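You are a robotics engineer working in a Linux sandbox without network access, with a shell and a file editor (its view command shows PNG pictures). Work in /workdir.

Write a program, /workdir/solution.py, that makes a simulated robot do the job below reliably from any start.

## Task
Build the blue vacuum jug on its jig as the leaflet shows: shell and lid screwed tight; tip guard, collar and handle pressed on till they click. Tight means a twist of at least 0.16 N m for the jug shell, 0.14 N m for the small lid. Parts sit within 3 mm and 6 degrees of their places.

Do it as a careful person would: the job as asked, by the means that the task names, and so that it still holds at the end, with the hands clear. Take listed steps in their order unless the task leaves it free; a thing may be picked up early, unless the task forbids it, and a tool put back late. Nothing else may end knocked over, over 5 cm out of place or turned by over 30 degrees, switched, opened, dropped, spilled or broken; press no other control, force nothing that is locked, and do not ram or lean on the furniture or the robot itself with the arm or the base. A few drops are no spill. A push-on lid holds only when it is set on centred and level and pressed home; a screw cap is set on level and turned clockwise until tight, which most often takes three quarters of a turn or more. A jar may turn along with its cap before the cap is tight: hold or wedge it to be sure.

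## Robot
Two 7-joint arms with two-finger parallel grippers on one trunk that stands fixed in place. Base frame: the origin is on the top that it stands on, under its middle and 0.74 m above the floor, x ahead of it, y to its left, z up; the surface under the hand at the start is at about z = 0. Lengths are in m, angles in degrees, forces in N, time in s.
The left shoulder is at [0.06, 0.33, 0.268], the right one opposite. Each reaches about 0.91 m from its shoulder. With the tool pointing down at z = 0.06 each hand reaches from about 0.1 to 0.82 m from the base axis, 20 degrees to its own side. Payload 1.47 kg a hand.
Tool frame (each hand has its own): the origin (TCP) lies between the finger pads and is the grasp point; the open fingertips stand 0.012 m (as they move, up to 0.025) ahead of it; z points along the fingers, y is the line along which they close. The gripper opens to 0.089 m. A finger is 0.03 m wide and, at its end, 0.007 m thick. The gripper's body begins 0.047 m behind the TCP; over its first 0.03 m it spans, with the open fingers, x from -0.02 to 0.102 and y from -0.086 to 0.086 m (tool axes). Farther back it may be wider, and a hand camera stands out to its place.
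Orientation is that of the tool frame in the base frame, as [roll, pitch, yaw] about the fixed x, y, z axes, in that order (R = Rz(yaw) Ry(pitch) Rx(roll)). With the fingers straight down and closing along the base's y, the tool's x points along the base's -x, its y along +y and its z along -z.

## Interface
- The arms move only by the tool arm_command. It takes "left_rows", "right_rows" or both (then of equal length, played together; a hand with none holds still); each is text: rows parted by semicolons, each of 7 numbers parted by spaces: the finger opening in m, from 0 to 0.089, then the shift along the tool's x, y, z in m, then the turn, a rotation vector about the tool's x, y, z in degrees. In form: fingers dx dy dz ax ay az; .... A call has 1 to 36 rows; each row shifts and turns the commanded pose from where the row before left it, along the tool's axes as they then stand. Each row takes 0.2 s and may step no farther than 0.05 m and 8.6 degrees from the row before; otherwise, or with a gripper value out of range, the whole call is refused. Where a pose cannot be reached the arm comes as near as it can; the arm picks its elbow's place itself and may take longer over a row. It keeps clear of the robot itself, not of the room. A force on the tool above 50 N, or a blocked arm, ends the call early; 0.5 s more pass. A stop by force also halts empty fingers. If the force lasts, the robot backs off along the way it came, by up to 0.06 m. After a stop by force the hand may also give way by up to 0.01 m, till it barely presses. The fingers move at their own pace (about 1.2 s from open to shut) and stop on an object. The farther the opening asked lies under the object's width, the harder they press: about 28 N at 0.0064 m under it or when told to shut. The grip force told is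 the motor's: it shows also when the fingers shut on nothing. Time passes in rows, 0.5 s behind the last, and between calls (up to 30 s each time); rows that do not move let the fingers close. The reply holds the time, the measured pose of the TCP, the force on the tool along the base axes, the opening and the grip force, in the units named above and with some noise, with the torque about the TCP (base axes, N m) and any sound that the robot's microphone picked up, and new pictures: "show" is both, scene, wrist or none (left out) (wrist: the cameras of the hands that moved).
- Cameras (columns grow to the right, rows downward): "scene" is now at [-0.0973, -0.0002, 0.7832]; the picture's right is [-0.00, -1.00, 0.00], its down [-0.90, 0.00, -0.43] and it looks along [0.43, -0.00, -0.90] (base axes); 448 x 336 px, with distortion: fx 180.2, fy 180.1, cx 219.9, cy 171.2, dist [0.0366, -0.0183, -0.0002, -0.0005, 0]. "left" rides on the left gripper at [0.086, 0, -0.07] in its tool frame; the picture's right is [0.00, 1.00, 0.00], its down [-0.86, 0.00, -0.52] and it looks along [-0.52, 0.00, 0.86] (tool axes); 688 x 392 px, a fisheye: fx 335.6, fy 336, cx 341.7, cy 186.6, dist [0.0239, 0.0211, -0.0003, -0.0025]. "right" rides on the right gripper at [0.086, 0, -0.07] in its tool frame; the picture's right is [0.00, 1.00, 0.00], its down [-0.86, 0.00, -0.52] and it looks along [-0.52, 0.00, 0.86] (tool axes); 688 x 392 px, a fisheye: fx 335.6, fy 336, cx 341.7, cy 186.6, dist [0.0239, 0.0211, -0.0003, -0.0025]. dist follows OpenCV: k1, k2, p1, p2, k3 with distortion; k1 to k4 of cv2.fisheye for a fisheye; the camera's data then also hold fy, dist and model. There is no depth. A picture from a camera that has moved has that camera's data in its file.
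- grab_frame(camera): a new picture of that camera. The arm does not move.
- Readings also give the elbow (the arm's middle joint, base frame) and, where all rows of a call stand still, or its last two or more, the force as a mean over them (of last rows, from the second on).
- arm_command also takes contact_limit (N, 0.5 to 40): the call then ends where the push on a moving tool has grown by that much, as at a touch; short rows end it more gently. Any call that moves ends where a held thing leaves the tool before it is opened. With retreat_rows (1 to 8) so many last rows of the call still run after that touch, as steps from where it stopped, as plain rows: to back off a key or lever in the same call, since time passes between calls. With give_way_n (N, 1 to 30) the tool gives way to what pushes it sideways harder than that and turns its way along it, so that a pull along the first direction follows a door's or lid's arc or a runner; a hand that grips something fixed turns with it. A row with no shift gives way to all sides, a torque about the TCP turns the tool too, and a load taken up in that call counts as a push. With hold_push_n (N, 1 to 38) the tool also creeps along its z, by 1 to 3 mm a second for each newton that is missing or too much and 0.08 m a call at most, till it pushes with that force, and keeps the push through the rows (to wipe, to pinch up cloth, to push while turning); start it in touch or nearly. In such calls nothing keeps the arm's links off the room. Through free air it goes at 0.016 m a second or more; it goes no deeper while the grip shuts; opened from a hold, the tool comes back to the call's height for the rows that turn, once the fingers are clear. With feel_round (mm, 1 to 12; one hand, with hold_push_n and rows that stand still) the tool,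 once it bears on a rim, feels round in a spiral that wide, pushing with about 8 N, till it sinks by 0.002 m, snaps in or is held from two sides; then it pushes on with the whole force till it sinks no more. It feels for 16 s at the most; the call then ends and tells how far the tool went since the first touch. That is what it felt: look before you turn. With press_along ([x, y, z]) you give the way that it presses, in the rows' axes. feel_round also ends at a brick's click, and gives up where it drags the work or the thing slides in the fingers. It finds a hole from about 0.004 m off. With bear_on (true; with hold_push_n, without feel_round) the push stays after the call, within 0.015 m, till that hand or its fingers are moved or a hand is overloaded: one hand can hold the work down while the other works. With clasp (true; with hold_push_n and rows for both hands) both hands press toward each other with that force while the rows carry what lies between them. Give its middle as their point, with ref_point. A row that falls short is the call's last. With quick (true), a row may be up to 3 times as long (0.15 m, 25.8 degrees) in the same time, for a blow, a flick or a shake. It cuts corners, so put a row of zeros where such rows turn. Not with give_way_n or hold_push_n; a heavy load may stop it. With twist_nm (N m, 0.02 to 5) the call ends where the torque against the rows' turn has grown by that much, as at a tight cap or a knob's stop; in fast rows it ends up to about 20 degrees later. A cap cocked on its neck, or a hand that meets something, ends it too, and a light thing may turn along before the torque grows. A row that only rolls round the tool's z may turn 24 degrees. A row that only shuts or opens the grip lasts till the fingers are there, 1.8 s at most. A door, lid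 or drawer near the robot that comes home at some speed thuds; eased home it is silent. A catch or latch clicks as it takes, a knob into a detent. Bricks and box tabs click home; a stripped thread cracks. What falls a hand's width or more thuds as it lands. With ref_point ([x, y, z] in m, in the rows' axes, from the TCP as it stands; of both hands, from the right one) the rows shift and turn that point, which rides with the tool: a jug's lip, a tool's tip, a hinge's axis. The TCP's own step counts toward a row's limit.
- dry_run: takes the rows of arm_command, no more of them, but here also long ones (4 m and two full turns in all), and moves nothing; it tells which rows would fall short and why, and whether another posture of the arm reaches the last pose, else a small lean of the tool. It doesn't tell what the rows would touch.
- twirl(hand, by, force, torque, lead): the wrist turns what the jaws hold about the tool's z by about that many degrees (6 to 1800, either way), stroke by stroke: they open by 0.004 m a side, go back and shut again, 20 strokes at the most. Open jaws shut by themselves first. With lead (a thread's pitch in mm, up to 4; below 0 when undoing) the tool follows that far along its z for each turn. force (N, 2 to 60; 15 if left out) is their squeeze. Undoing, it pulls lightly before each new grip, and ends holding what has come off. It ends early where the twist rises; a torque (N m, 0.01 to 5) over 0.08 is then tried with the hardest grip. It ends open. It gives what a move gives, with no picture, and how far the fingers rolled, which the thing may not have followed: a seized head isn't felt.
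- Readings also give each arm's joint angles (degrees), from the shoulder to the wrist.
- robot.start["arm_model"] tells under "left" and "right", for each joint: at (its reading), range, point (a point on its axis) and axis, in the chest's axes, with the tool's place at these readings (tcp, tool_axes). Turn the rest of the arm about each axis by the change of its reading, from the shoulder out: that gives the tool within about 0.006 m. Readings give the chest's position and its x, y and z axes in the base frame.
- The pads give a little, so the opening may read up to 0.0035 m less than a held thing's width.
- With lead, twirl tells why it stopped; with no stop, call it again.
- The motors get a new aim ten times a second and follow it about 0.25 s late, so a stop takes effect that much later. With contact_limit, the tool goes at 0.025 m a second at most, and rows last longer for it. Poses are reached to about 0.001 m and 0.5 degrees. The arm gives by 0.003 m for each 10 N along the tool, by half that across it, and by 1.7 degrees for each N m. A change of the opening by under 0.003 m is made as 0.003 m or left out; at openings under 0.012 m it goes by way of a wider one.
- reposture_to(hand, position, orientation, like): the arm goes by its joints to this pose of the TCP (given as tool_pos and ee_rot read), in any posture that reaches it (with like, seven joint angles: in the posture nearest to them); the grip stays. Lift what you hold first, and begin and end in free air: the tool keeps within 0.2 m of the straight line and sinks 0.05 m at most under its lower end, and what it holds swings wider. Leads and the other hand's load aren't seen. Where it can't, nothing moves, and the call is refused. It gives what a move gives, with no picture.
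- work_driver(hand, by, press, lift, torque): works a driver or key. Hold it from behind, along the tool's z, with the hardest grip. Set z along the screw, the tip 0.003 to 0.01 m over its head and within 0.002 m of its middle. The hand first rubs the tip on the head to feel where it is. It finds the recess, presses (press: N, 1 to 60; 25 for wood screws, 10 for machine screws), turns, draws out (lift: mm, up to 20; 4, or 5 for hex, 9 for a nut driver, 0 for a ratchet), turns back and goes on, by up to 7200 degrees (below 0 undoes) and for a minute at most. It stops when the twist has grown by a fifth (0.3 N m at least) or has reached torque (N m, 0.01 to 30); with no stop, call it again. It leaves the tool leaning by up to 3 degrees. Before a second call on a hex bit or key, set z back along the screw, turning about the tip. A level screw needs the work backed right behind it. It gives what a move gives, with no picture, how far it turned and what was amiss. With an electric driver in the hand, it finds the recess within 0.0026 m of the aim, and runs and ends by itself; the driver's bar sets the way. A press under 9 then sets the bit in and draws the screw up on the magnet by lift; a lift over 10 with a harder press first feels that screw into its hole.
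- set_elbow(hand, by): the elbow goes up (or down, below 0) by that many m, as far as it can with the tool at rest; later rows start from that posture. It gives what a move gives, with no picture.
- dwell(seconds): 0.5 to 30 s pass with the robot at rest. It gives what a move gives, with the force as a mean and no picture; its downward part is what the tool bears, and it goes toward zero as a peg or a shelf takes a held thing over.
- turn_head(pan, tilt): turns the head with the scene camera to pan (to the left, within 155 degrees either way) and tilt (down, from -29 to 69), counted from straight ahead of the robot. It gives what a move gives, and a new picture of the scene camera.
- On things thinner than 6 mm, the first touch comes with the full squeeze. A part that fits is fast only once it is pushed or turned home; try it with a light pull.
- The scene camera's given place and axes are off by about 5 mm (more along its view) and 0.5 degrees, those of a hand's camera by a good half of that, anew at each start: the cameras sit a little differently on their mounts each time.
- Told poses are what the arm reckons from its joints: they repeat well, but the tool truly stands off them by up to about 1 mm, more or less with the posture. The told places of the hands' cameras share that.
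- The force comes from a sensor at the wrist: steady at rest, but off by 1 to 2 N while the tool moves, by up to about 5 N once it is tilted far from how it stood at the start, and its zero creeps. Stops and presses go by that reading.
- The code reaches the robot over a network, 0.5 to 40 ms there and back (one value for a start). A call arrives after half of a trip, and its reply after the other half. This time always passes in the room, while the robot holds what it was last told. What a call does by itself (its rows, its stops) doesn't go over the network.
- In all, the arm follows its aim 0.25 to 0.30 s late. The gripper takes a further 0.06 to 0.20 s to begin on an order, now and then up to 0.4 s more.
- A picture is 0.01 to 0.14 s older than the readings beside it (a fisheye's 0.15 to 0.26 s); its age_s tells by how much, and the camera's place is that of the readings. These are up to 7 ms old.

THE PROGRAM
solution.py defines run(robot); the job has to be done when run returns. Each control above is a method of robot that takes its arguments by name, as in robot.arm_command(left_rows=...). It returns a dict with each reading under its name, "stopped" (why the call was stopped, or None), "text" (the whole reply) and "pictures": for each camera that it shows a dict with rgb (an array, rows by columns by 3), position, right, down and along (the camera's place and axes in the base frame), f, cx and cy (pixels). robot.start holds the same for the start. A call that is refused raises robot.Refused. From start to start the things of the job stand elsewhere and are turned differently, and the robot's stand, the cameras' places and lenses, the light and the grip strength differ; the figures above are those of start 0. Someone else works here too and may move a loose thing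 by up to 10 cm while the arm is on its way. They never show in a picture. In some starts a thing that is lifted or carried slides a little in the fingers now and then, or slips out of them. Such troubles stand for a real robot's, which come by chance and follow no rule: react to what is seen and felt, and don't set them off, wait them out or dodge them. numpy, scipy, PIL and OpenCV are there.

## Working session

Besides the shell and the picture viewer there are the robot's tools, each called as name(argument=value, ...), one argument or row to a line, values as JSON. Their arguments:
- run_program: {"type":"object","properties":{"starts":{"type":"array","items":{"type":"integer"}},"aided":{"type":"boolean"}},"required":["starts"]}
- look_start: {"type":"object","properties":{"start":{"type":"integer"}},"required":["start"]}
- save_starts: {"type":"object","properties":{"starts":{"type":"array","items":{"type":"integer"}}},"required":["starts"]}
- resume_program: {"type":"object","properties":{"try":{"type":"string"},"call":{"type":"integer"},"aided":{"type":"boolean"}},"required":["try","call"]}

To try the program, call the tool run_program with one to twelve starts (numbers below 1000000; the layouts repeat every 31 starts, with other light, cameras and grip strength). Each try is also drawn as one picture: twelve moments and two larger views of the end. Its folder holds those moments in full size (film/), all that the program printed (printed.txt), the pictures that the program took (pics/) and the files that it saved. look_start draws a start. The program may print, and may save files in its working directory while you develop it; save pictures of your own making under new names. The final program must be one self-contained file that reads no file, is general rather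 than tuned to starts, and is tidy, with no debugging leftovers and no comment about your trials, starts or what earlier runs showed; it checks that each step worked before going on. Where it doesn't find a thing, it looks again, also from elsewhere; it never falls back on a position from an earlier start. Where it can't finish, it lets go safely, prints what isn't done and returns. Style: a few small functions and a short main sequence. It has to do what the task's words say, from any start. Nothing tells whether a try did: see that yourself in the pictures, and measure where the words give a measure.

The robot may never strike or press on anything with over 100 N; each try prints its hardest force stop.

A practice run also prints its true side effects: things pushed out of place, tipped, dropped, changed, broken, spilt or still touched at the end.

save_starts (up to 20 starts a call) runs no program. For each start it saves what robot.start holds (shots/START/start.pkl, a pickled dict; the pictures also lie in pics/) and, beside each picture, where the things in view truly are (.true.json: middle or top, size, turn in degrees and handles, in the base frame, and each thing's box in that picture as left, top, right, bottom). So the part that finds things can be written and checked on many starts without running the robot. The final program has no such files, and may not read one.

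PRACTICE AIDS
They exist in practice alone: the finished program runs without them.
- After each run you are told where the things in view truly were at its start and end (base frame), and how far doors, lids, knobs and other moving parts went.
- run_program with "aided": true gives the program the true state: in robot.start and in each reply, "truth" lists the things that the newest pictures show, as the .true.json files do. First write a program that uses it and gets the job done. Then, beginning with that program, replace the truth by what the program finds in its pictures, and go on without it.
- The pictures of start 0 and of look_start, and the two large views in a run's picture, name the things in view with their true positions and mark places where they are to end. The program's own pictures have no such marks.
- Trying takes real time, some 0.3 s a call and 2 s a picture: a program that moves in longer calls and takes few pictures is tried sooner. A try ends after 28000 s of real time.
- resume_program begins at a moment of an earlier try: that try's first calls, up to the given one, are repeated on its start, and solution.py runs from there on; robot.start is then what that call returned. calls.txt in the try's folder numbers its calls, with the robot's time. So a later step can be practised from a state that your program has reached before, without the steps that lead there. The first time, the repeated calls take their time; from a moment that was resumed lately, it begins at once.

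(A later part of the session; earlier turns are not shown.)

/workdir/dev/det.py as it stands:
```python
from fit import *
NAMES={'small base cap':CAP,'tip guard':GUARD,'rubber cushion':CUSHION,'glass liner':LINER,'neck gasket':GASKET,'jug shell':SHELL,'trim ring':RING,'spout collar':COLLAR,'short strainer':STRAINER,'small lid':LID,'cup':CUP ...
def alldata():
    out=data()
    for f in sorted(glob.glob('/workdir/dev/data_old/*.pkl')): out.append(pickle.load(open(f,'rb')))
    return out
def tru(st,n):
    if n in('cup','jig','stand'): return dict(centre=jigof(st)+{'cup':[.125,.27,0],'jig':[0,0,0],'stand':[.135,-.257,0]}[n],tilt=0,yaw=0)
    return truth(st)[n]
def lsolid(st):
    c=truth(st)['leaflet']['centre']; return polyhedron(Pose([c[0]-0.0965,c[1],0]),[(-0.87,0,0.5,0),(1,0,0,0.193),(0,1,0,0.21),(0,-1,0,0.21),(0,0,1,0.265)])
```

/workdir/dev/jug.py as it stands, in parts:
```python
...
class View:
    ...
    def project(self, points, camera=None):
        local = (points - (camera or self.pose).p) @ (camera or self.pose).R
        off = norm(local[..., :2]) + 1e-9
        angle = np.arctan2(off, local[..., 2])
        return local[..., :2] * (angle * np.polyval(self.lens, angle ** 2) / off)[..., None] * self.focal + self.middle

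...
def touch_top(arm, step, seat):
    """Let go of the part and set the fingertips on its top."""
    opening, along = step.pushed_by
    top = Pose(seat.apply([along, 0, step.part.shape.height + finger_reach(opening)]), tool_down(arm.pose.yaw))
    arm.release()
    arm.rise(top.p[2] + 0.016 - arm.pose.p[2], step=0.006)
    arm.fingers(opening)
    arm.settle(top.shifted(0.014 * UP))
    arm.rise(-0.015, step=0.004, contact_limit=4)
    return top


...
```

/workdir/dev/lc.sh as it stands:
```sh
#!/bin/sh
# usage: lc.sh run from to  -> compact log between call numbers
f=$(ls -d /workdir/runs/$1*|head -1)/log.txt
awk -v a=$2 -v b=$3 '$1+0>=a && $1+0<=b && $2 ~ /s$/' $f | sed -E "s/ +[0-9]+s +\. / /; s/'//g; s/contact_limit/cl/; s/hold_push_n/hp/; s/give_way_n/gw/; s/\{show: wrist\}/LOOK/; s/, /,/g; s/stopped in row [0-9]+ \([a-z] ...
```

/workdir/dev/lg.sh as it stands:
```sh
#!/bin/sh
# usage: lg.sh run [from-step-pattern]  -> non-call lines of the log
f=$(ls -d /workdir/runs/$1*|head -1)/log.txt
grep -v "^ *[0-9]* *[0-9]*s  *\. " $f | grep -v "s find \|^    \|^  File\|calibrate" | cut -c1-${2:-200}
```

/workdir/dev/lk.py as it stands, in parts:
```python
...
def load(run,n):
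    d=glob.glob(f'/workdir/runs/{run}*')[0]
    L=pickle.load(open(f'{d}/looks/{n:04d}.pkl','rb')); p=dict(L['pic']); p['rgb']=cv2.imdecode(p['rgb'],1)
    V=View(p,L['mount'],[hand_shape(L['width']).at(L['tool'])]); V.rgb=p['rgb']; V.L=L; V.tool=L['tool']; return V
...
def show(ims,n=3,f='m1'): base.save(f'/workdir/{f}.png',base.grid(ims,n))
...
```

```bash
cd /workdir; ls runs | tail -30; sh dev/lg.sh 052_start109 | tail -30
```

```text
035_start57
036_start62
036_start64
036_start68
036_start70
036_start75
036_start90
036_start92
037_start101
037_start106
038_start101
039_start101
040_start101
041_start101
042_start101
042_start106
043_start106
044_start101
044_start106
045_start101
046_start101
047_start101
048_start101
049_start101
050_start101
051_start101
052_start107
052_start108
052_start109
052_start110
 53  171s close_look shell True [0.81] [443.6 181.9  47.5] t93.6 y62.7 | err [ 0.4 -0.6  1.2] truth t94 y-31.0
 58  179s PRINT moving the shell to a free place
 61  188s refit shell [0.29, 0.82] moved [ 1.3  0.5 -0.1] [-0.   0.2  0.2] | err [-0.1 -1.9 -1. ] truth t0 y-81.0
 64  193s lower -0.3
 68  197s restage shell True [ 200. -500.    0.] t0.0 y150.0
 68  205s take base cap left lean 35 [ 62. -10.   0. 155.   1.  70.   1.]
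 71  211s close_look base cap True [0.79] [122.5 197.1  -0. ] t0.0 y0.0 | err [-0.5  0.1  0.1] truth t0 y-125.0
 76  216s close_look base cap True [0.83] [122.5 196.7  -0. ] t0.0 y0.0 | err [-0.5 -0.3  0.1] truth t0 y-125.0
 81  222s PRINT moving the base cap to a free place
 83  227s refit base cap [0.76, 0.84] moved [0. 0. 0.] [0. 0. 0.] | err [-0.8  0.3 -0.4] truth t0 y-95.0
 86  232s lower 0.0
 90  236s restage base cap True [240. 200.   0.] t0.0 y30.0
 90  237s take base cap right lean 0 [ 45.  30.  30. 105. -19.  50.  -6.]
 93  242s close_look base cap True [0.95] [241.2 199.6   0. ] t0.0 y30.0 | err [0.2 0.6 0.1] truth t0 y-95.0
 98  249s close_look base cap True [0.87] [241.  198.6   0. ] t0.0 y30.0 | err [ 0.  -0.4  0.1] truth t0 y-95.0
107  262s refit base cap [0.44, 0.89] moved [-0.2 -0.1 -0.5] [ 0.  0. -0.] | err [-0.3 -1.6  0.4] truth t0 y-95.0
107  262s line_up [0.87] [280.1   8.8  12. ] t0.0 y30.1 shift [-0.2 -0.   0. ]
110  266s lower -0.6
116  281s inspect base cap [0.76] [-0.2  0.7 -0.3] t0.1 y0.0 | err [-0.5 -0.7 -0.3] truth t0 y-153.0
117  283s === STEP tip guard
117  287s take tip guard left lean 0 [  4. -27.   0. 168.   0.  39.   4.]
120  294s close_look tip guard True [0.9] [326.2 310.6  -0. ] t0.0 y0.0 | err [ 1.2 -0.4 -0.4] truth t0 y-3.0
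124  298s close_look tip guard True [0.75] [325.5 310.5  -0. ] t0.0 y0.0 | err [ 0.5 -0.5 -0.4] truth t0 y-3.0
132  309s refit tip guard [0.48, 0.52] moved [0. 0. 0.] [0. 0. 0.] | err [0.2 0.1 0.3] truth t0 y-63.0
132  309s line_up [0.73] [279.8  10.2  22.5] t0.0 y-59.9 shift [-0.5  1.3  0. ]
134  313s lower 0.5
147  346s PRINT tip guard: the left hand did not get there (stopped in row 7 (left hand): the force on the tool passed its limit at 50 N (the readings are from after the stop); the commanded pose is n
182  433s PRINT giving up: not found: tip guard
182  433s PRINT not done: tip guard, cushion, liner, gasket, shell, trim ring, collar, handle, strainer, lid
182  433s END
```

```bash
cd /workdir && sh dev/lc.sh 052_start109 132 148 230; sh dev/lg.sh 052_start110 | tail -6;  grep -n "passed its limit" runs/052_start110/log.txt | cut -c1-60
```

```text
132 arm l 1 LOOK 264.9 [0.2803,0.0088,0.0755] [-179.9,-0.2,-59.7] q-3.9 F [0.4,0.1,0.5] M [0.01,0.04,0.0] w 0.0149 19.0 
132 309s refit tip guard [0.48,0.52] moved [0. 0. 0.] [0. 0. 0.] | err [0.2 0.1 0.3] truth t0 y-63.0
132 309s line_up [0.73] [279.8 10.2 22.5] t0.0 y-59.9 shift [-0.5 1.3 0. ]
133 arm l 1 266.0 [0.2802,0.0097,0.0676] [-179.9,-0.2,-59.7] q-3.9 F [0.1,-0.1,0.5] M [0.03,0.01,0.0] w 0.0149 18.5 
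134 arm l 6 {cl: 4} 267.9 [0.2801,0.0093,0.0522] [-179.9,-0.2,-59.7] q-3.8 F [0.4,-0.1,1.1] M [0.02,0.06,0.0] w 0.0149 18.9 ["TOUCH
134 313s lower 0.5
135 arm l 8 {hp: 12,gw: 1} 270.1 [0.2801,0.009,0.052] [-180.0,-0.3,-60.1] q-4.6 F [0.8,0.2,11.5] M [0.03,0.03,-0.01] w 0.0149 18.9 
136 arm l 8 {hp: 18,gw: 1} 272.2 [0.2806,0.0087,0.0476] [-179.8,-0.4,-59.7] q-3.7 F [-0.6,1.7,17.8] M [0.05,0.08,-0.01] w 0.0149 15.7 
137 arm l 8 {hp: 1,gw: 1} 274.3 [0.2797,0.0102,0.0477] [-179.8,-0.1,-59.9] q-3.9 F [0.4,-0.5,2.9] M [0.02,0.04,0.0] w 0.0149 15.6 
138 arm l 8 {hp: 1,gw: 1} 276.4 [0.2801,0.0092,0.0479] [-179.8,-0.1,-59.9] q-3.8 F [0.2,0.2,0.6] M [0.01,0.03,0.0] w 0.0149 15.6 
139 arm l 2 277.8 [0.2801,0.0091,0.0478] [-179.8,-0.1,-59.9] q-3.8 F [0.4,-0.2,0.4] M [0.04,0.05,0.0] w 0.024 0.1 
140 arm l 5 279.3 [0.2794,0.0098,0.0738] [-179.8,-0.2,-59.9] q-4.0 F [0.3,-0.1,0.0] M [0.02,0.03,-0.01] w 0.024 0.1 
141 arm l 2 280.8 [0.2794,0.0098,0.0738] [-179.8,-0.2,-59.9] q-4.0 F [0.5,0.0,0.0] M [0.01,0.05,-0.01] w 0.0 21.9 
142 arm l 1 281.5 [0.2794,0.011,0.0717] [-179.8,-0.1,-59.9] q-4.1 F [0.4,0.2,0.3] M [-0.01,0.06,0.0] w 0.0 22.3 
143 arm l 1 282.2 [0.2793,0.0097,0.0717] [-179.8,-0.1,-59.9] q-4.0 F [0.3,0.1,0.2] M [0.0,0.04,0.0] w 0.0 22.1 
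144 arm l 4 {cl: 4} 283.8 [0.2795,0.01,0.0591] [-179.8,-0.1,-59.9] q-3.9 F [0.4,0.0,0.6] M [0.04,0.06,0.0] w 0.0 21.8 ["TOUCH
145 arm l 8 {hp: 12,gw: 1} 286.0 [0.2801,0.0089,0.0588] [-179.7,-0.7,-59.9] q-3.8 F [0.5,0.8,11.2] M [0.04,0.03,0.0] w 0.0 22.5 
146 arm l 8 {hp: 19,gw: 1} 288.2 [0.2799,0.009,0.0586] [-179.7,-1.0,-59.9] q-3.8 F [-0.9,1.9,21.7] M [0.09,0.12,0.0] w 0.0 21.6 
147 arm l 8 {hp: 26,gw: 1} 290.0 [0.2791,0.0108,0.0581] [-179.8,-0.6,-59.9] q-4.0 F [0.0,0.0,0.2] M [0.05,0.03,0.0] w 0.0 21.5 [heard: snap,the force on the tool passed its limit at 50 N (the readings are from after the stop)
147 346s PRINT tip guard: the left hand did not get there (the force on the tool passed its limit at 50 N (the readings are from after the stop)
148 arm l 3 291.1 [0.2796,0.0099,0.0699] [-179.8,-0.8,-59.9] q-4.0 F [0.2,0.1,0.2] M [0.01,0.02,0.0] w 0.0 22.1 
154  342s line_up [0.75] [279.3 160.3  22.5] t0.0 y-30.1 shift [-0.9  0.5  0. ]
156  346s lower 0.2
171  382s PRINT tip guard: the left hand did not get there (stopped in row 2 (left hand): the force on the tool passed its limit at 50 N (the readings are from after the stop); the commanded pose is n
206  471s PRINT giving up: not found: tip guard
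206  471s PRINT not done: tip guard, cushion, liner, gasket, shell, trim ring, collar, handle, strainer, lid
206  471s END
226:171  382s    . arm l 8 {'hold_push_n': 12, 'give_way_n':
227:171  382s PRINT tip guard: the left hand did not get the
```

```bash
cd /workdir && for f in runs/04*/log.txt runs/052*/log.txt; do n=$(grep -n "refit cushion" $f | tail -1 | cut -d: -f1); if [ -n "$n" ]; then echo "== $f"; sed -n "$n,$((n+12))p" $f | sed -E "s/ +[0-9]+s +\. / /; s/'//g; s/contact_limit/cl/; s/hold_push_n/hp/; s/give_way_n/gw/; s/, /,/g; s/stopped in row [0-9]+ \([a-z]+ hand\): //; s/the force on the tool changed.*/TOUCH/" | cut -c1-170; fi; done; ls runs/052_start108/ runs/052_start109 | grep state
```

```text
== runs/044_start101/log.txt
174  403s refit cushion [0.61,0.86] moved [-2.1  0.1  2.7] [ 0.  -2.8 -0. ] | err [-1.6  2.2 -2.5] truth t0 y-116.0
174  404s line_up [0.67] [280.  10.  22.] t0.0 y-59.8 shift [-0.8 -0.2  0. ]
175 arm l 1  333.9 [0.2808,0.009,0.0716] [-180.0,-2.7,-59.9] q7 -4.8 F [0.2,0.1,-0.2] M [-0.01,0.02,-0.01] w 0.0344 4.3 
176 arm l 6 {cl: 4} 335.5 [0.2808,0.0093,0.0598] [-180.0,-2.7,-59.9] q7 -4.8 F [-0.2,0.1,-0.1] M [-0.02,-0.04,-0.01] w 0.0344 4.8 ["TOUCH
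177 arm l 3 {cl: 4} 336.5 [0.2812,0.0087,0.0587] [-180.0,-2.7,-59.9] q7 -4.7 F [0.0,0.1,-0.1] M [-0.02,0.0,-0.01] w 0.0344 4.3 ["TOUCH
178 arm l 2 {cl: 4} 337.5 [0.2812,0.0092,0.0577] [-180.0,-2.7,-59.9] q7 -4.8 F [0.1,0.0,-0.4] M [-0.01,0.01,-0.01] w 0.0351 6.3 ["TOUCH
178  411s lower 5.7
179 arm l 5 {hp: 8,feel_round: 3} 352.7 [0.2807,0.0064,0.0468] [-179.9,-2.0,-58.9] q7 -2.7 F [0.7,0.7,0.9] M [-0.04,0.04,-0.02] w 0.0351 6.3 [the left tool went since the
179  449s Traceback (most recent call last):
  File "/workdir/dev/harness.py",line 84,in go
    try: jug.run(robot)
         ~~~~~~~^^^^^^^
  File "/workdir/dev/jug.py",line 1371,in run
== runs/044_start106/log.txt
169  375s refit cushion [0.68,0.8] moved [-0.9  0.1  0.6] [-0.   0.4 -0. ] | err [-1.1  1.7 -0.4] truth t0 y129.0
169  375s line_up [0.75] [279.7  10.8  22. ] t0.0 y-0.0 shift [-0.1  0.5  0. ]
170 arm l 1  324.0 [0.2806,0.0091,0.0688] [-179.8,0.4,-60.0] q7 -4.0 F [0.1,0.5,-0.4] M [-0.06,0.02,-0.01] w 0.0348 4.8 
171 arm l 6 {cl: 4} 325.5 [0.2815,0.0086,0.0587] [-179.8,0.4,-60.0] q7 -3.7 F [0.1,0.4,-0.2] M [-0.04,0.04,-0.02] w 0.0348 4.6 ["TOUCH
172 arm l 3 {cl: 4} 326.6 [0.2808,0.009,0.0564] [-179.8,0.4,-60.0] q7 -3.7 F [0.1,0.3,-0.6] M [-0.04,0.02,-0.02] w 0.0352 5.5 ["TOUCH
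173 arm l 2 {cl: 4} 327.6 [0.281,0.009,0.0548] [-179.8,0.4,-60.0] q7 -3.6 F [0.4,0.3,-0.4] M [-0.04,0.06,-0.02] w 0.0352 5.7 ["TOUCH
173  383s lower 5.2
174 arm l 5 {hp: 8,feel_round: 3} 335.8 [0.282,0.0083,0.047] [179.7,0.6,-59.8] q7 -4.1 F [-0.1,0.9,2.3] M [-0.05,0.1,-0.01] w 0.0352 5.4 [the left tool went since the fir
174  403s Traceback (most recent call last):
  File "/workdir/dev/harness.py",line 84,in go
    try: jug.run(robot)
         ~~~~~~~^^^^^^^
  File "/workdir/dev/jug.py",line 1371,in run
== runs/045_start101/log.txt
174  291s refit cushion [0.53] moved [ 0.  -0.   0.3] [-0.  0.  0.] | err [-0.6  0.3 -0.1] truth t0 y-116.0
174  291s line_up [0.68] [280.1   9.9  22. ] t0.0 y-59.8 shift [-0.7 -0.3  0. ]
175 arm l 1  333.3 [0.2802,0.0093,0.0691] [-179.9,-0.1,-59.7] q7 -4.0 F [0.0,-0.2,-0.3] M [0.01,-0.01,-0.02] w 0.0344 4.9 
176 arm l 6 {cl: 4} 334.8 [0.2804,0.0095,0.0592] [-179.9,-0.2,-59.6] q7 -3.8 F [0.1,-0.1,0.0] M [0.0,0.01,-0.01] w 0.0351 5.8 ["TOUCH
176  295s lower -2.0
177 arm l 5  336.4 [0.2805,0.0091,0.054] [-179.9,-0.2,-59.7] q7 -3.7 F [-2.5,3.4,9.4] M [0.07,0.03,-0.02] w 0.0351 6.0 
178 arm l 2  338.1 [0.2804,0.0091,0.0539] [180.0,-0.2,-59.7] q7 -3.7 F [0.0,-0.1,-0.2] M [0.01,-0.01,-0.02] w 0.044 0.1 
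179 arm l 4  339.5 [0.2804,0.0099,0.0711] [-179.9,-0.2,-59.7] q7 -4.0 F [0.1,0.1,-0.3] M [-0.02,0.01,-0.02] w 0.044 0.0 
180 arm l 2  340.8 [0.2804,0.0098,0.0711] [-179.9,-0.2,-59.7] q7 -4.0 F [0.1,0.1,-0.1] M [-0.03,0.01,-0.02] w 0.0192 0.1 
181 arm l 1  341.6 [0.2804,0.0095,0.0728] [-179.9,-0.2,-59.7] q7 -4.1 F [-0.1,0.1,0.0] M [-0.03,-0.02,-0.02] w 0.0192 0.1 
182 arm l 4 {cl: 4} 343.3 [0.2805,0.0102,0.0587] [180.0,-0.1,-59.7] q7 -3.9 F [-0.4,0.1,0.4] M [0.01,-0.03,-0.01] w 0.0192 0.1 ["TOUCH
183 arm l 8 {hp: 10,gw: 1} 345.4 [0.2804,0.01,0.0586] [180.0,0.1,-59.7] q7 -3.9 F [0.4,0.6,9.3] M [0.0,-0.1,-0.02] w 0.0192 0.5 
184 arm l 8 {hp: 1,gw: 1} 347.6 [0.2791,0.0121,0.0586] [180.0,0.3,-59.7] q7 -4.1 F [0.2,0.2,0.6] M [0.01,0.03,-0.01] w 0.0192 0.1 
== runs/052_start107/log.txt
 76  223s refit cushion [0.59,0.72] moved [-0.1  0.1 -0. ] [ 0.  -0.3  0. ] | err [-0.2  0.8 -0.4] truth t0 y-88.0
 77 arm l 2  200.6 [0.1641,-0.0632,0.0714] [179.8,35.0,-40.1] q7 19.4 F [-0.3,0.0,-0.2] M [0.01,-0.02,-0.01] w 0.0348 6.0 
 78 arm l 3 {cl: 6} 202.2 [0.164,-0.0629,0.0468] [179.8,34.9,-40.1] q7 18.7 F [-0.3,0.0,-0.1] M [0.0,-0.02,-0.01] w 0.0348 5.0 
 79 arm l 7 {cl: 4} 204.3 [0.1642,-0.0628,0.0316] [179.8,34.9,-40.1] q7 18.3 F [-0.4,0.0,0.5] M [0.05,-0.02,-0.04] w 0.0348 5.7 ["TOUCH
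 79  229s lower -0.0
 80 arm l 2  205.4 [0.1642,-0.0628,0.0315] [179.8,34.9,-40.1] q7 18.3 F [-0.6,-0.3,0.0] M [0.03,-0.06,-0.05] w 0.0437 0.0 
 81 arm l 4  206.8 [0.1693,-0.0674,0.0417] [179.8,34.9,-40.1] q7 18.6 F [-0.4,-0.2,0.0] M [0.02,-0.03,-0.03] w 0.0437 0.0 
 82 arm l 3  207.9 [0.1896,-0.0842,0.0786] [179.8,34.9,-40.0] q7 19.3 F [-0.5,-0.4,0.1] M [0.05,-0.06,-0.04] w 0.0437 0.0 
 83 rep l 1  210.2 [0.3296,0.3599,0.36] [-179.9,-0.2,0.1] q7 -6.1 F [-0.3,-0.2,0.1] M [0.04,-0.03,0.0] w 0.0437 0.0 
 83  233s restage cushion True [160. -60.  -0.] t0.0 y-120.0
 83  237s take shell left lean 70 [ 10.  -8.   0. 150.  39.  38.  72.]
 84 arm l 2  215.2 [0.3296,0.3599,0.3599] [-179.9,-0.1,0.0] q7 -6.2 F [-0.2,-0.2,-0.1] M [0.04,-0.02,0.0] w 0.0636 0.1 
 85 rep l 1  217.4 [0.4135,0.2058,0.1035] [-179.8,23.6,92.8] q7 71.7 F [0.1,0.1,-0.1] M [-0.01,0.0,0.0] w 0.0636 0.0 
== runs/052_start108/log.txt
188  653s refit cushion [0.19,0.6] moved [-0.9 -0.1 -1.9] [ -0.  -24.1   0. ] | err [-1.5  0.1 -1. ] truth t24 y-94.0
189 arm r 5  485.7 [0.3549,-0.0047,0.0641] [179.8,-24.1,50.1] q7 -13.8 F [-0.6,0.1,-1.2] M [0.06,-0.1,-0.02] w 0.0352 6.6 
190 arm r 1  486.5 [0.3564,-0.0057,0.065] [179.7,-24.2,50.1] q7 -14.0 F [0.3,0.4,-0.7] M [-0.01,-0.02,-0.02] w 0.0352 6.5 
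191 arm r 3 {cl: 6} 488.0 [0.3565,-0.0054,0.04] [179.8,-24.1,50.1] q7 -14.4 F [0.0,0.5,0.5] M [-0.02,-0.07,-0.02] w 0.0352 7.0 
192 arm r 7 {cl: 4} 489.1 [0.3567,-0.0053,0.0395] [179.8,-24.1,50.1] q7 -14.3 F [-0.1,0.9,-0.2] M [-0.04,-0.08,-0.04] w 0.0352 6.6 ["TOUCH
192  664s lower 15.0
193 arm r 2  490.3 [0.3566,-0.0052,0.0394] [179.8,-24.1,50.1] q7 -14.3 F [0.0,0.3,-0.7] M [0.03,-0.07,-0.01] w 0.044 0.1 
194 arm r 4  491.6 [0.3533,-0.0093,0.0501] [179.8,-24.2,50.1] q7 -14.1 F [0.2,0.2,-0.7] M [0.03,-0.05,-0.01] w 0.044 0.0 
195 arm r 3  492.8 [0.3416,-0.0233,0.0913] [179.8,-24.2,50.1] q7 -20.6 F [0.2,0.0,-0.5] M [0.05,-0.05,0.0] w 0.044 0.1 
196 rep r 1  495.5 [0.3296,-0.3604,0.3604] [-179.8,0.1,0.0] q7 -6.3 F [-0.2,0.0,0.4] M [0.03,-0.06,0.0] w 0.044 0.1 
197 rep l 1  497.7 [0.3822,-0.0007,0.3457] [-179.6,-30.9,-0.1] q7 68.1 F [0.0,-0.6,0.8] M [0.03,0.07,0.01] w 0.024 0.1 
198 arm l 1 {show: wrist} 498.5 [0.3822,0.0003,0.3457] [179.8,-30.9,0.2] q7 68.1 F [-0.1,-0.2,0.8] M [-0.01,0.05,-0.02] w 0.024 0.1 
199 rep l 1  499.9 [0.2621,0.1004,0.3453] [179.9,-31.3,-0.1] q7 76.2 F [-0.1,-0.4,0.5] M [0.01,0.03,-0.01] w 0.024 0.0 
== runs/052_start110/log.txt
 59  183s refit cushion [0.92,0.91] moved [0. 0. 0.] [0. 0. 0.] | err [-1.8 -0.6  0.2] truth t0 y57.0
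 60 arm l 2  153.6 [0.2445,0.5217,0.0717] [179.7,35.2,19.8] q7 -11.7 F [-1.0,0.5,-1.5] M [-0.12,-0.03,0.07] w 0.0343 5.5 
 61 arm l 3 {cl: 6} 155.2 [0.244,0.5215,0.0466] [179.7,35.2,19.8] q7 -11.5 F [-0.6,0.3,-1.5] M [-0.09,0.03,0.05] w 0.0343 5.3 
 62 arm l 6 {cl: 4} 157.1 [0.2457,0.5223,0.0318] [179.7,35.1,19.7] q7 -11.4 F [-0.6,0.3,-1.1] M [-0.08,0.0,0.05] w 0.0343 5.9 ["TOUCH
 62  188s lower 0.0
 63 arm l 2  158.4 [0.2448,0.5219,0.0317] [179.7,35.1,19.7] q7 -11.4 F [-0.8,0.4,-1.3] M [-0.09,-0.01,0.06] w 0.0432 0.0 
 64 arm l 4  159.8 [0.2513,0.5239,0.0417] [179.7,35.1,19.7] q7 -11.5 F [-0.7,0.1,-1.4] M [-0.06,0.03,0.03] w 0.0432 0.1 
 65 arm l 3  160.9 [0.2756,0.5327,0.0785] [179.8,35.0,19.7] q7 -11.8 F [-0.7,0.3,-1.5] M [-0.08,0.02,0.05] w 0.0432 0.1 
 66 rep l 1  162.8 [0.3302,0.36,0.3601] [-179.8,0.1,-0.2] q7 -6.4 F [-0.2,-0.4,-0.3] M [0.07,-0.04,0.01] w 0.0432 0.1 
 66  193s restage cushion True [240. 520.   0.] t0.0 y0.0
 66  199s take shell right lean 90 [ 62.  36.   0.  98. -63.  33.  15.]
 67 arm r 2  167.9 [0.3305,-0.36,0.3595] [-179.9,0.1,-0.1] q7 -6.0 F [-0.5,0.0,-0.3] M [-0.01,-0.09,0.0] w 0.0639 0.0 
 68 rep r 1  170.2 [0.4252,0.2355,0.1428] [140.1,-3.4,99.8] q7 7.6 F [-0.7,0.1,-0.1] M [0.02,-0.06,-0.03] w 0.0639 0.1 
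state_122.pkl
state_166.pkl
state_55.pkl
state_117.pkl
state_45.pkl
```

```bash
cd /workdir && grep -h REFUSED runs/*/log.txt | cut -c1-330 | awk '{$1="";$2="";print}' | sort | uniq | head -20; sh dev/lg.sh 052_start108 170 | grep -n "take\|restage\|PRINT\|STEP" | head -40
```

```text
  REFUSED reposture_to [0.09989941816515209, 0.09815906744916514, 0.08896794137744618] [ 30. -59. 60. 169. 55. 65. -40.] it found no way there; nothing moved
  REFUSED reposture_to [0.09989941816515216, 0.09815906744916514, 0.08896794137744629] [ 30. -59. 60. 169. 55. 65. 20.] it found no way there; nothing moved
  REFUSED reposture_to [0.09989941816515219, 0.09815906744916515, 0.0889679413774461] [ 30. -59. 60. 169. 55. 65. -20.] it found no way there; nothing moved
  REFUSED reposture_to [0.09989941816515222, 0.09815906744916518, 0.08896794137744621] [ 30. -59. 60. 169. 55. 65. 40.] it found no way there; nothing moved
  REFUSED reposture_to [0.09989941816515224, 0.09815906744916511, 0.08896794137744626] [ 30. -59. 60. 169. 55. 65. 0.] it found no way there; nothing moved
  REFUSED reposture_to [0.10113129092196205, 0.0993514397533325, 0.08896973280750392] [ 29. -59. 60. 169. 55. 65. -20.] it found no way there; nothing moved
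  REFUSED reposture_to [0.10113129092196213, 0.09935143975333262, 0.08896973280750384] [ 29. -59. 60. 169. 55. 65. -0.] it found no way there; nothing moved
  REFUSED reposture_to [0.10113129092196216, 0.09935143975333253, 0.08896973280750389] [ 29. -59. 60. 169. 55. 65. 20.] it found no way there; nothing moved
  [0.03999999999999997, 0.176, 0.196] [52.297389578346724, -86.79335035980655, 30.0, 167.29506541588532, 30.25448404864494, 97.79347212928087, -91.32204611772788] it found no way there; nothing moved
  [0.08600000000000003, 0.11399999999999987, 0.07999999999999985] [36.29072806513818, -61.84111796948915, 60.0, 172.68185568352825, 56.92417787754519, 65.66691491832063, 43.24056626410356] it found no way there; nothing moved
  [0.09499999999999992, 0.12499999999999985, 0.08000000000000007] [34.73434515388044, -66.0564156780212, 60.0, 174.28428654964867, 57.97736742140265, 69.01283236140051, -49.96768370536631] it found no way there; nothing moved
  [0.09500000000000003, 0.1249999999999999, 0.08000000000000002] [34.73394603859134, -66.04889258136748, 60.0, 174.2816235160053, 57.97575643110437, 69.00675301602485, -19.965397892048543] it found no way there; nothing moved
  [0.10499999999999991, -0.14199999999999996, 0.10200000000000012] [24.92183407129633, -86.28172325366262, 60.0, 173.75077754357582, 59.797143501460056, 89.41903945318182, 150.33180969527916] it found no way there; nothing moved
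  [0.105, -0.14200000000000002, 0.10199999999999998] [24.943812796724842, -86.2691852681276, 60.0, 173.7475631582844, 59.79593346808099, 89.40817187666943, 90.3565789971475] it found no way there; nothing moved
  [0.10500000000000004, -0.14200000000000004, 0.10199999999999992] [24.93147860834617, -86.2697219606248, 60.0, 173.7477002381594, 59.79598501763388, 89.40863851356815, 120.3441257990633] it found no way there; nothing moved
  [0.13799999999999987, -0.18299999999999994, 0.09200000000000003] [17.681929338659586, -94.74409863104721, 60.0, 179.37790586788518, 60.046982588985315, 95.0584779638125, 78.22394878013415] it found no way there; nothing moved
  [0.14200000000000002, -0.1360000000000001, 0.10200000000000004] [14.760712266712716, -77.0049765964095, 60.0, 171.28264210445698, 58.57668437420361, 81.47190410343396, 82.38158916755589] it found no way there; nothing moved
  [0.14200000000000004, -0.1360000000000001, 0.10199999999999998] [14.758533103354125, -77.01702215345853, 60.0, 171.28604565593278, 58.578705803854774, 81.48209659966595, 112.37623820571741] it found no way there; nothing moved
  [0.16199057542120757, 0.2390273455825643, 0.13901599182021793] [54.7, 28.720000000000006, 30.0, 97.49, -16.42, 58.19, -9.62] it found no way there; nothing moved
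  [0.16199999999999987, 0.23900000000000002, 0.198976722346826] [34.26883522490547, 35.89777711065004, 60.0, 91.25081237564142, -32.29525129016406, 71.88725204967436, -20.09874224342505] it found no way there; nothing moved
1: 55  182s === STEP base cap
2: 55  224s restage liner False [ 43.8 156.3  26.5] t75.2 y124.1
3: 55  227s take shell right lean 90 [ 61.   9.   0. 128.  -3.  40.  37.]
6: 67  262s PRINT moving the shell to a free place
9: 77  281s restage shell True [ 260. -480.    0.] t0.0 y150.0
10: 77  286s take base cap left lean 35 [-18. -12.   0. 158.  13.  68.  13.]
13: 89  304s PRINT moving the base cap to a free place
16: 98  318s restage base cap True [260. 500.   0.] t0.0 y0.0
17: 98  319s take base cap left lean 0 [-40. -28.   0. 169.   0.  39.  -0.]
24:122  359s === STEP tip guard
25:122  395s restage liner False [ 43.8 156.3  26.5] t75.2 y124.1
26:122  397s take tip guard left lean 0 [ 30. -59.  60. 169.  55.  65.   0.]
32:127  420s PRINT tip guard: no arm gets to it
33:135  473s restage liner False [ 43.8 156.3  26.5] t75.2 y124.1
34:135  475s take tip guard left lean 0 [ 29. -59.  60. 169.  55.  65.  -0.]
44:166  545s === STEP cushion
45:166  581s restage liner False [ 43.8 156.3  26.5] t75.2 y124.1
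46:166  583s take cushion right lean 0 [ 43.  37.  30.  94. -22.  54.   1.]
52:185  634s PRINT cushion: the right hand did not get there (it fell short)
55:201  707s restage liner False [ 43.8 156.3  26.5] t75.2 y124.1
56:201  708s take cushion right lean 0 [ 48.   8.   0. 133.   0.  39.   8.]
58:206  731s PRINT cushion: the fingers met something beside it
59:215  775s restage liner False [ 43.8 156.3  26.5] t75.2 y124.1
60:215  777s take cushion right lean 0 [ 48.   8.   0. 133.   0.  39.   8.]
62:220  803s PRINT cushion: the fingers met something beside it
63:229  856s restage liner False [ 43.8 156.3  26.5] t75.2 y124.1
64:229  859s take cushion right lean 0 [ 48.   8.   0. 133.   0.  39.   8.]
66:234  884s PRINT cushion: the fingers met something beside it
67:243  897s PRINT giving up: the cushion does not go on
68:243  897s PRINT not done: cushion, liner, gasket, shell, trim ring, collar, handle, strainer, lid
```

```bash
cd /workdir && ls shots/15 shots/15/pics; python -c "
import json
for t in json.load(open('shots/15/pics/000_scene.true.json')):
    print({k:t[k] for k in t if k in('name','centre','tilt','yaw')})
"; cat dev/plantest.py; cat dev/lk.py
```

```text
shots/15:
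pics
start.pkl

shots/15/pics:
000_left.json
000_left.png
000_left.true.json
000_right.json
000_right.png
000_right.true.json
000_scene.json
000_scene.png
000_scene.true.json
{}
{}
import sys; sys.path.insert(0,'/workdir/dev')
from det import *
import jug
NM={v:k for k,v in NAMES.items()}; NM[HANDLE]='jug handle'
AX=json.load(open('/workdir/dev/axis.json'))
def truepose(th,t,st=0):
    if t['tilt']>30:
        rest=th.tumbled[0][0]; p=Pose([0,0,0],turn('z',AX[str(st)] if th is SHELL else 0))@rest
        return p.shifted((np.array(t['centre'])-th.middle(p))*[1,1,0])
    return Pose([*t['centre'][:2],0],turn('z',t['yaw']))
class FR:
    class Refused(Exception): pass
    def __init__(s,st): s.start=pickle.load(open(f'/workdir/shots/{st}/start.pkl','rb'))
def world(st):
    c=Cell(FR(st)); c.missing=set(); T=truth(st); j=jigof(st)
    c.where={JIG:Pose(j),CUP:Pose(j+[.125,.27,0]),STAND:Pose(j+[.135,-.257,0],turn('z',90)),LEAFLET:Pose([T['leaflet']['centre'][0]-0.0965,T['leaflet']['centre'][1],0])}
    for s in STEPS: c.where[s.part]=truepose(s.part,T[NM[s.part]],st)
    if norm(c.where[LINER].p-c.where[CUP].p)<0.01: c.where[LINER].p[2]=0.0045
    for a in c.arms: setq(a,a.options([[Pose([0.33,0.36*a.outward,0.36],tool_down(0))]],[HEAD_POLE])[0][2]) if 0 else setq(a,a.chain.solve([Pose([0.33,0.36*a.outward,0.36],tool_down(0))],POSTURES[:1],50)[0][0]); a.rest=a.joints
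    return c
def setq(a,q,w=None):
    a.cell.readings[a.side+'_joint angles']=list(q)
    if w: a.cell.readings[a.side+'_grip_width']=w
def execute(c,step,plans_,onward,skip):
    """kinematic check of a plan; returns final pose"""
    for arm,load,q in plans_:
        grip=load.pose.inverse(); setq(arm,arm.rest,load.hold.opening)
        if arm.route(q,c.solids()) is None: continue
        pose=c.where.pop(step.part); setq(arm,arm.chain.solve([(pose@grip).shifted(0.06*UP)],[q])[0][0],load.hold.width); arm.load=load
        ways=onward(arm.load); res=None
        for cost,i,q2 in arm.options(ways,c.solids(skip))[:8]:
            if arm.route(q2,c.solids()) is not None: res=ways[i][1]@arm.load.pose; break
        arm.load=None; setq(arm,arm.rest,OPEN)
        if res is None: c.where[step.part]=pose; print('[noroute]',end=''); continue
        c.where[step.part]=res
        return f"{arm.side[0]}{round(180-grip.tilt)}"
    return None
def restage(c,step):
    P,spots=restage_plans(c,step)
    r=execute(c,step,P,lambda l:putting(spots,l),[CUP]*(step.part is LINER))
    print(f'[{step.part.name}>{r}{"L"*(c.where[step.part].tilt>45)}]',end='',flush=True); return r
if __name__=='__main__':
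  for st in eval(sys.argv[1]):
    t0=time.time(); c=world(st); print(st,end=': ')
    pend=[s for s in STEPS[1:] if not seat_plans(c,s,1)]
    for k,step in enumerate(STEPS):
        pend=[s for s in pend if s is not step and not seat_plans(c,s,1) and (not restage(c,s) or not seat_plans(c,s,1))]
        P=seat_plans(c,step)
        if not P and restage(c,step): P=seat_plans(c,step)
        r=execute(c,step,P,lambda l:seating(c,step,l),[JIG,*c.built])
        if not r: print(' FAIL',step.part.name,len(P),end=' ')
        else: print(r[0] if r[1:]=='0' or step.part is GASKET else f'({r})',end='',flush=True)
        c.where[step.part]=step.seats(c.where[JIG])[0]; c.built.append(step.part)
    print(' ',round(time.time()-t0),'s')
"""view the looks saved by the harness"""
import sys,pickle,glob,os
sys.path.insert(0,'/workdir/dev')
import jug
from jug import *
import base
np.set_printoptions(precision=4,suppress=True,linewidth=170)
ALL={t.name:t for t in [*SEARCH_ORDER,HANDLE]}
def load(run,n):
    d=glob.glob(f'/workdir/runs/{run}*')[0]
    L=pickle.load(open(f'{d}/looks/{n:04d}.pkl','rb')); p=dict(L['pic']); p['rgb']=cv2.imdecode(p['rgb'],1)
    V=View(p,L['mount'],[hand_shape(L['width']).at(L['tool'])]); V.rgb=p['rgb']; V.L=L; V.tool=L['tool']; return V
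def overlay(V,shape,pose,n=450,pad=1.15,gain=1.3,dots=True):
    pts,nr=V.trace(*V.outline(shape,pose)[:2]); allp=V.project(pose.apply(shape.edges(pose.inverse().apply(V.pose.p))[0]))
    lo,hi=allp.min(0),allp.max(0); m=(lo+hi)/2; s=n/((hi-lo).max()*pad+6)
    im=cv2.warpAffine(V.rgb,np.array([[s,0,n/2-s*m[0]],[0,s,n/2-s*m[1]]]),(n,n),flags=cv2.INTER_CUBIC); im=(255*(im/255.)**(1/gain)).astype(np.uint8)
    if len(pts) and dots:
        o=V.match(pts,nr,1.5)
        for p,k in zip((pts-m)*s+n/2,o): cv2.circle(im,(int(round(p[0])),int(round(p[1]))),1,(0,255,0) if abs(k)<1 else (255,0,255),-1)
    return im
def show(ims,n=3,f='m1'): base.save(f'/workdir/{f}.png',base.grid(ims,n))
def tpose(V,name,th):
    t=V.L['truth'][name]; return Pose(np.array(t['centre'])-th.shape.height/2*UP)
```

```bash
cd /workdir && cat dev/det.py | head -40; cat dev/base.py | head -40; grep "find liner" runs/052_start108/log.txt | cut -c1-200
```

```text
from fit import *
NAMES={'small base cap':CAP,'tip guard':GUARD,'rubber cushion':CUSHION,'glass liner':LINER,'neck gasket':GASKET,'jug shell':SHELL,'trim ring':RING,'spout collar':COLLAR,'short strainer':STRAINER,'small lid':LID,'cup':CUP,'jig':JIG,'stand':STAND}
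def alldata():
    out=data()
    for f in sorted(glob.glob('/workdir/dev/data_old/*.pkl')): out.append(pickle.load(open(f,'rb')))
    return out
def tru(st,n):
    if n in('cup','jig','stand'): return dict(centre=jigof(st)+{'cup':[.125,.27,0],'jig':[0,0,0],'stand':[.135,-.257,0]}[n],tilt=0,yaw=0)
    return truth(st)[n]
def lsolid(st):
    c=truth(st)['leaflet']['centre']; return polyhedron(Pose([c[0]-0.0965,c[1],0]),[(-0.87,0,0.5,0),(1,0,0,0.193),(0,1,0,0.21),(0,-1,0,0.21),(0,0,1,0.265)])
import numpy as np, cv2, math
from scipy.spatial.transform import Rotation as Rot

def rpy(a): return Rot.from_euler('xyz', a, degrees=True).as_matrix()
def rz(a): return Rot.from_euler('z', a, degrees=True).as_matrix()
def ry(a): return Rot.from_euler('y', a, degrees=True).as_matrix()
def rx(a): return Rot.from_euler('x', a, degrees=True).as_matrix()
DOWN = np.array([[-1.,0,0],[0,1,0],[0,0,-1]])
def log(*a):
    print(*a,file=open('log.txt','a'))
class Bot:
    def __init__(s, robot):
        s.r=robot; s.last=robot.start; s.grip={h:robot.start[h+'_grip_width'] for h in('left','right')}
    def pose(s,h):
        return np.array(s.last[h+'_tool_pos']), rpy(s.last[h+'_ee_rot'])
    def call(s,name,**kw):
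        r=getattr(s.r,name)(**kw)
        s.last={**s.last,**r}
        if r.get('stopped'): print('STOP',name,r['stopped'])
        return r
    def rows(s,h,pos,R,g=None,step=0.045,ang=8,n=None):
        p0,R0=s.pose(h)
        if g is not None: s.grip[h]=g
        d=np.array(pos)-p0; w=Rot.from_matrix(R0.T@R).as_rotvec(degrees=True)
        n=n or max(1,math.ceil(np.linalg.norm(d)/step),math.ceil(np.linalg.norm(w)/ang))
        out=[];Rc=R0
        for i in range(n):
            out.append([s.grip[h],*(Rc.T@d/n),*(w/n)])
            Rc=Rc@Rot.from_rotvec(w/n,degrees=True).as_matrix()
        return out
    def send(s,h,rows,**kw):
        txt='; '.join(' '.join(f'{v:.5f}' for v in r) for r in rows)
        return s.call('arm_command',**{h+'_rows':txt},**kw)
    def move(s,h,pos,R=None,g=None,step=0.045,ang=8,n=None,**kw):
        if R is None: R=s.pose(h)[1]
        rows=s.rows(h,pos,R,g,step,ang,n)
        while rows:
            r=s.send(h,rows[:36],**kw); rows=rows[36:]
            if r.get('stopped'): break
        p,Rm=s.pose(h)
 39  130s find liner n=4 [ 43.8 156.3  26.5] t75.2 y124.1 [(0.67, 0.51), (0.6, 0.43), (0.52, 0.51), (0.48, 0.37)]
```

View /workdir/shots/15/pics/000_scene.png

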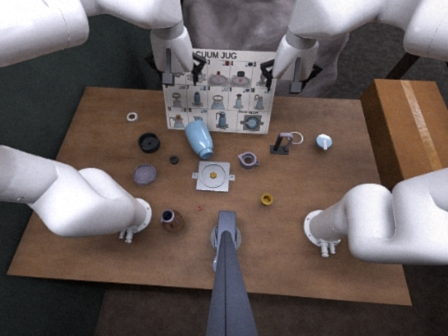

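```bash
cd /workdir/dev && python -c "
from lk import *
ims=[]
for f in sorted(glob.glob('/workdir/runs/052_start108/looks/*.pkl'))[:14]:
    n=int(f[-8:-4]); V=load('052_start108',n); t=V.L['truth'].get('glass liner'); print(n,V.L['by'],t and (t['centre'],t['tilt'],t['yaw']))
    if t and n>20 and len(ims)<6: 
        px=V.project(np.array(t['centre'])); M=np.array([[3,0,200-3*px[0]],[0,3,200-3*px[1]]]); ims.append(cv2.warpAffine(V.rgb,M,(400,400)))
show(ims)
"
```

```text
6 overview ([0.04, 0.176, 0.068], 0, -148.0)
9 overview ([0.04, 0.176, 0.068], 0, -148.0)
13 overview ([0.04, 0.176, 0.068], 0, -148.0)
16 study_jig ([0.04, 0.176, 0.068], 0, -148.0)
18 study_jig ([0.04, 0.176, 0.068], 0, -148.0)
21 study_jig ([0.04, 0.176, 0.068], 0, -148.0)
23 study_jig ([0.04, 0.176, 0.068], 0, -148.0)
27 overview ([0.04, 0.176, 0.068], 0, -148.0)
30 overview ([0.04, 0.176, 0.068], 0, -148.0)
34 overview ([0.04, 0.176, 0.068], 0, -148.0)
39 overview ([0.04, 0.176, 0.068], 0, -148.0)
43 overview ([0.04, 0.176, 0.068], 0, -148.0)
46 study_jig ([0.04, 0.176, 0.068], 0, -148.0)
48 study_jig ([0.04, 0.176, 0.068], 0, -148.0)
```

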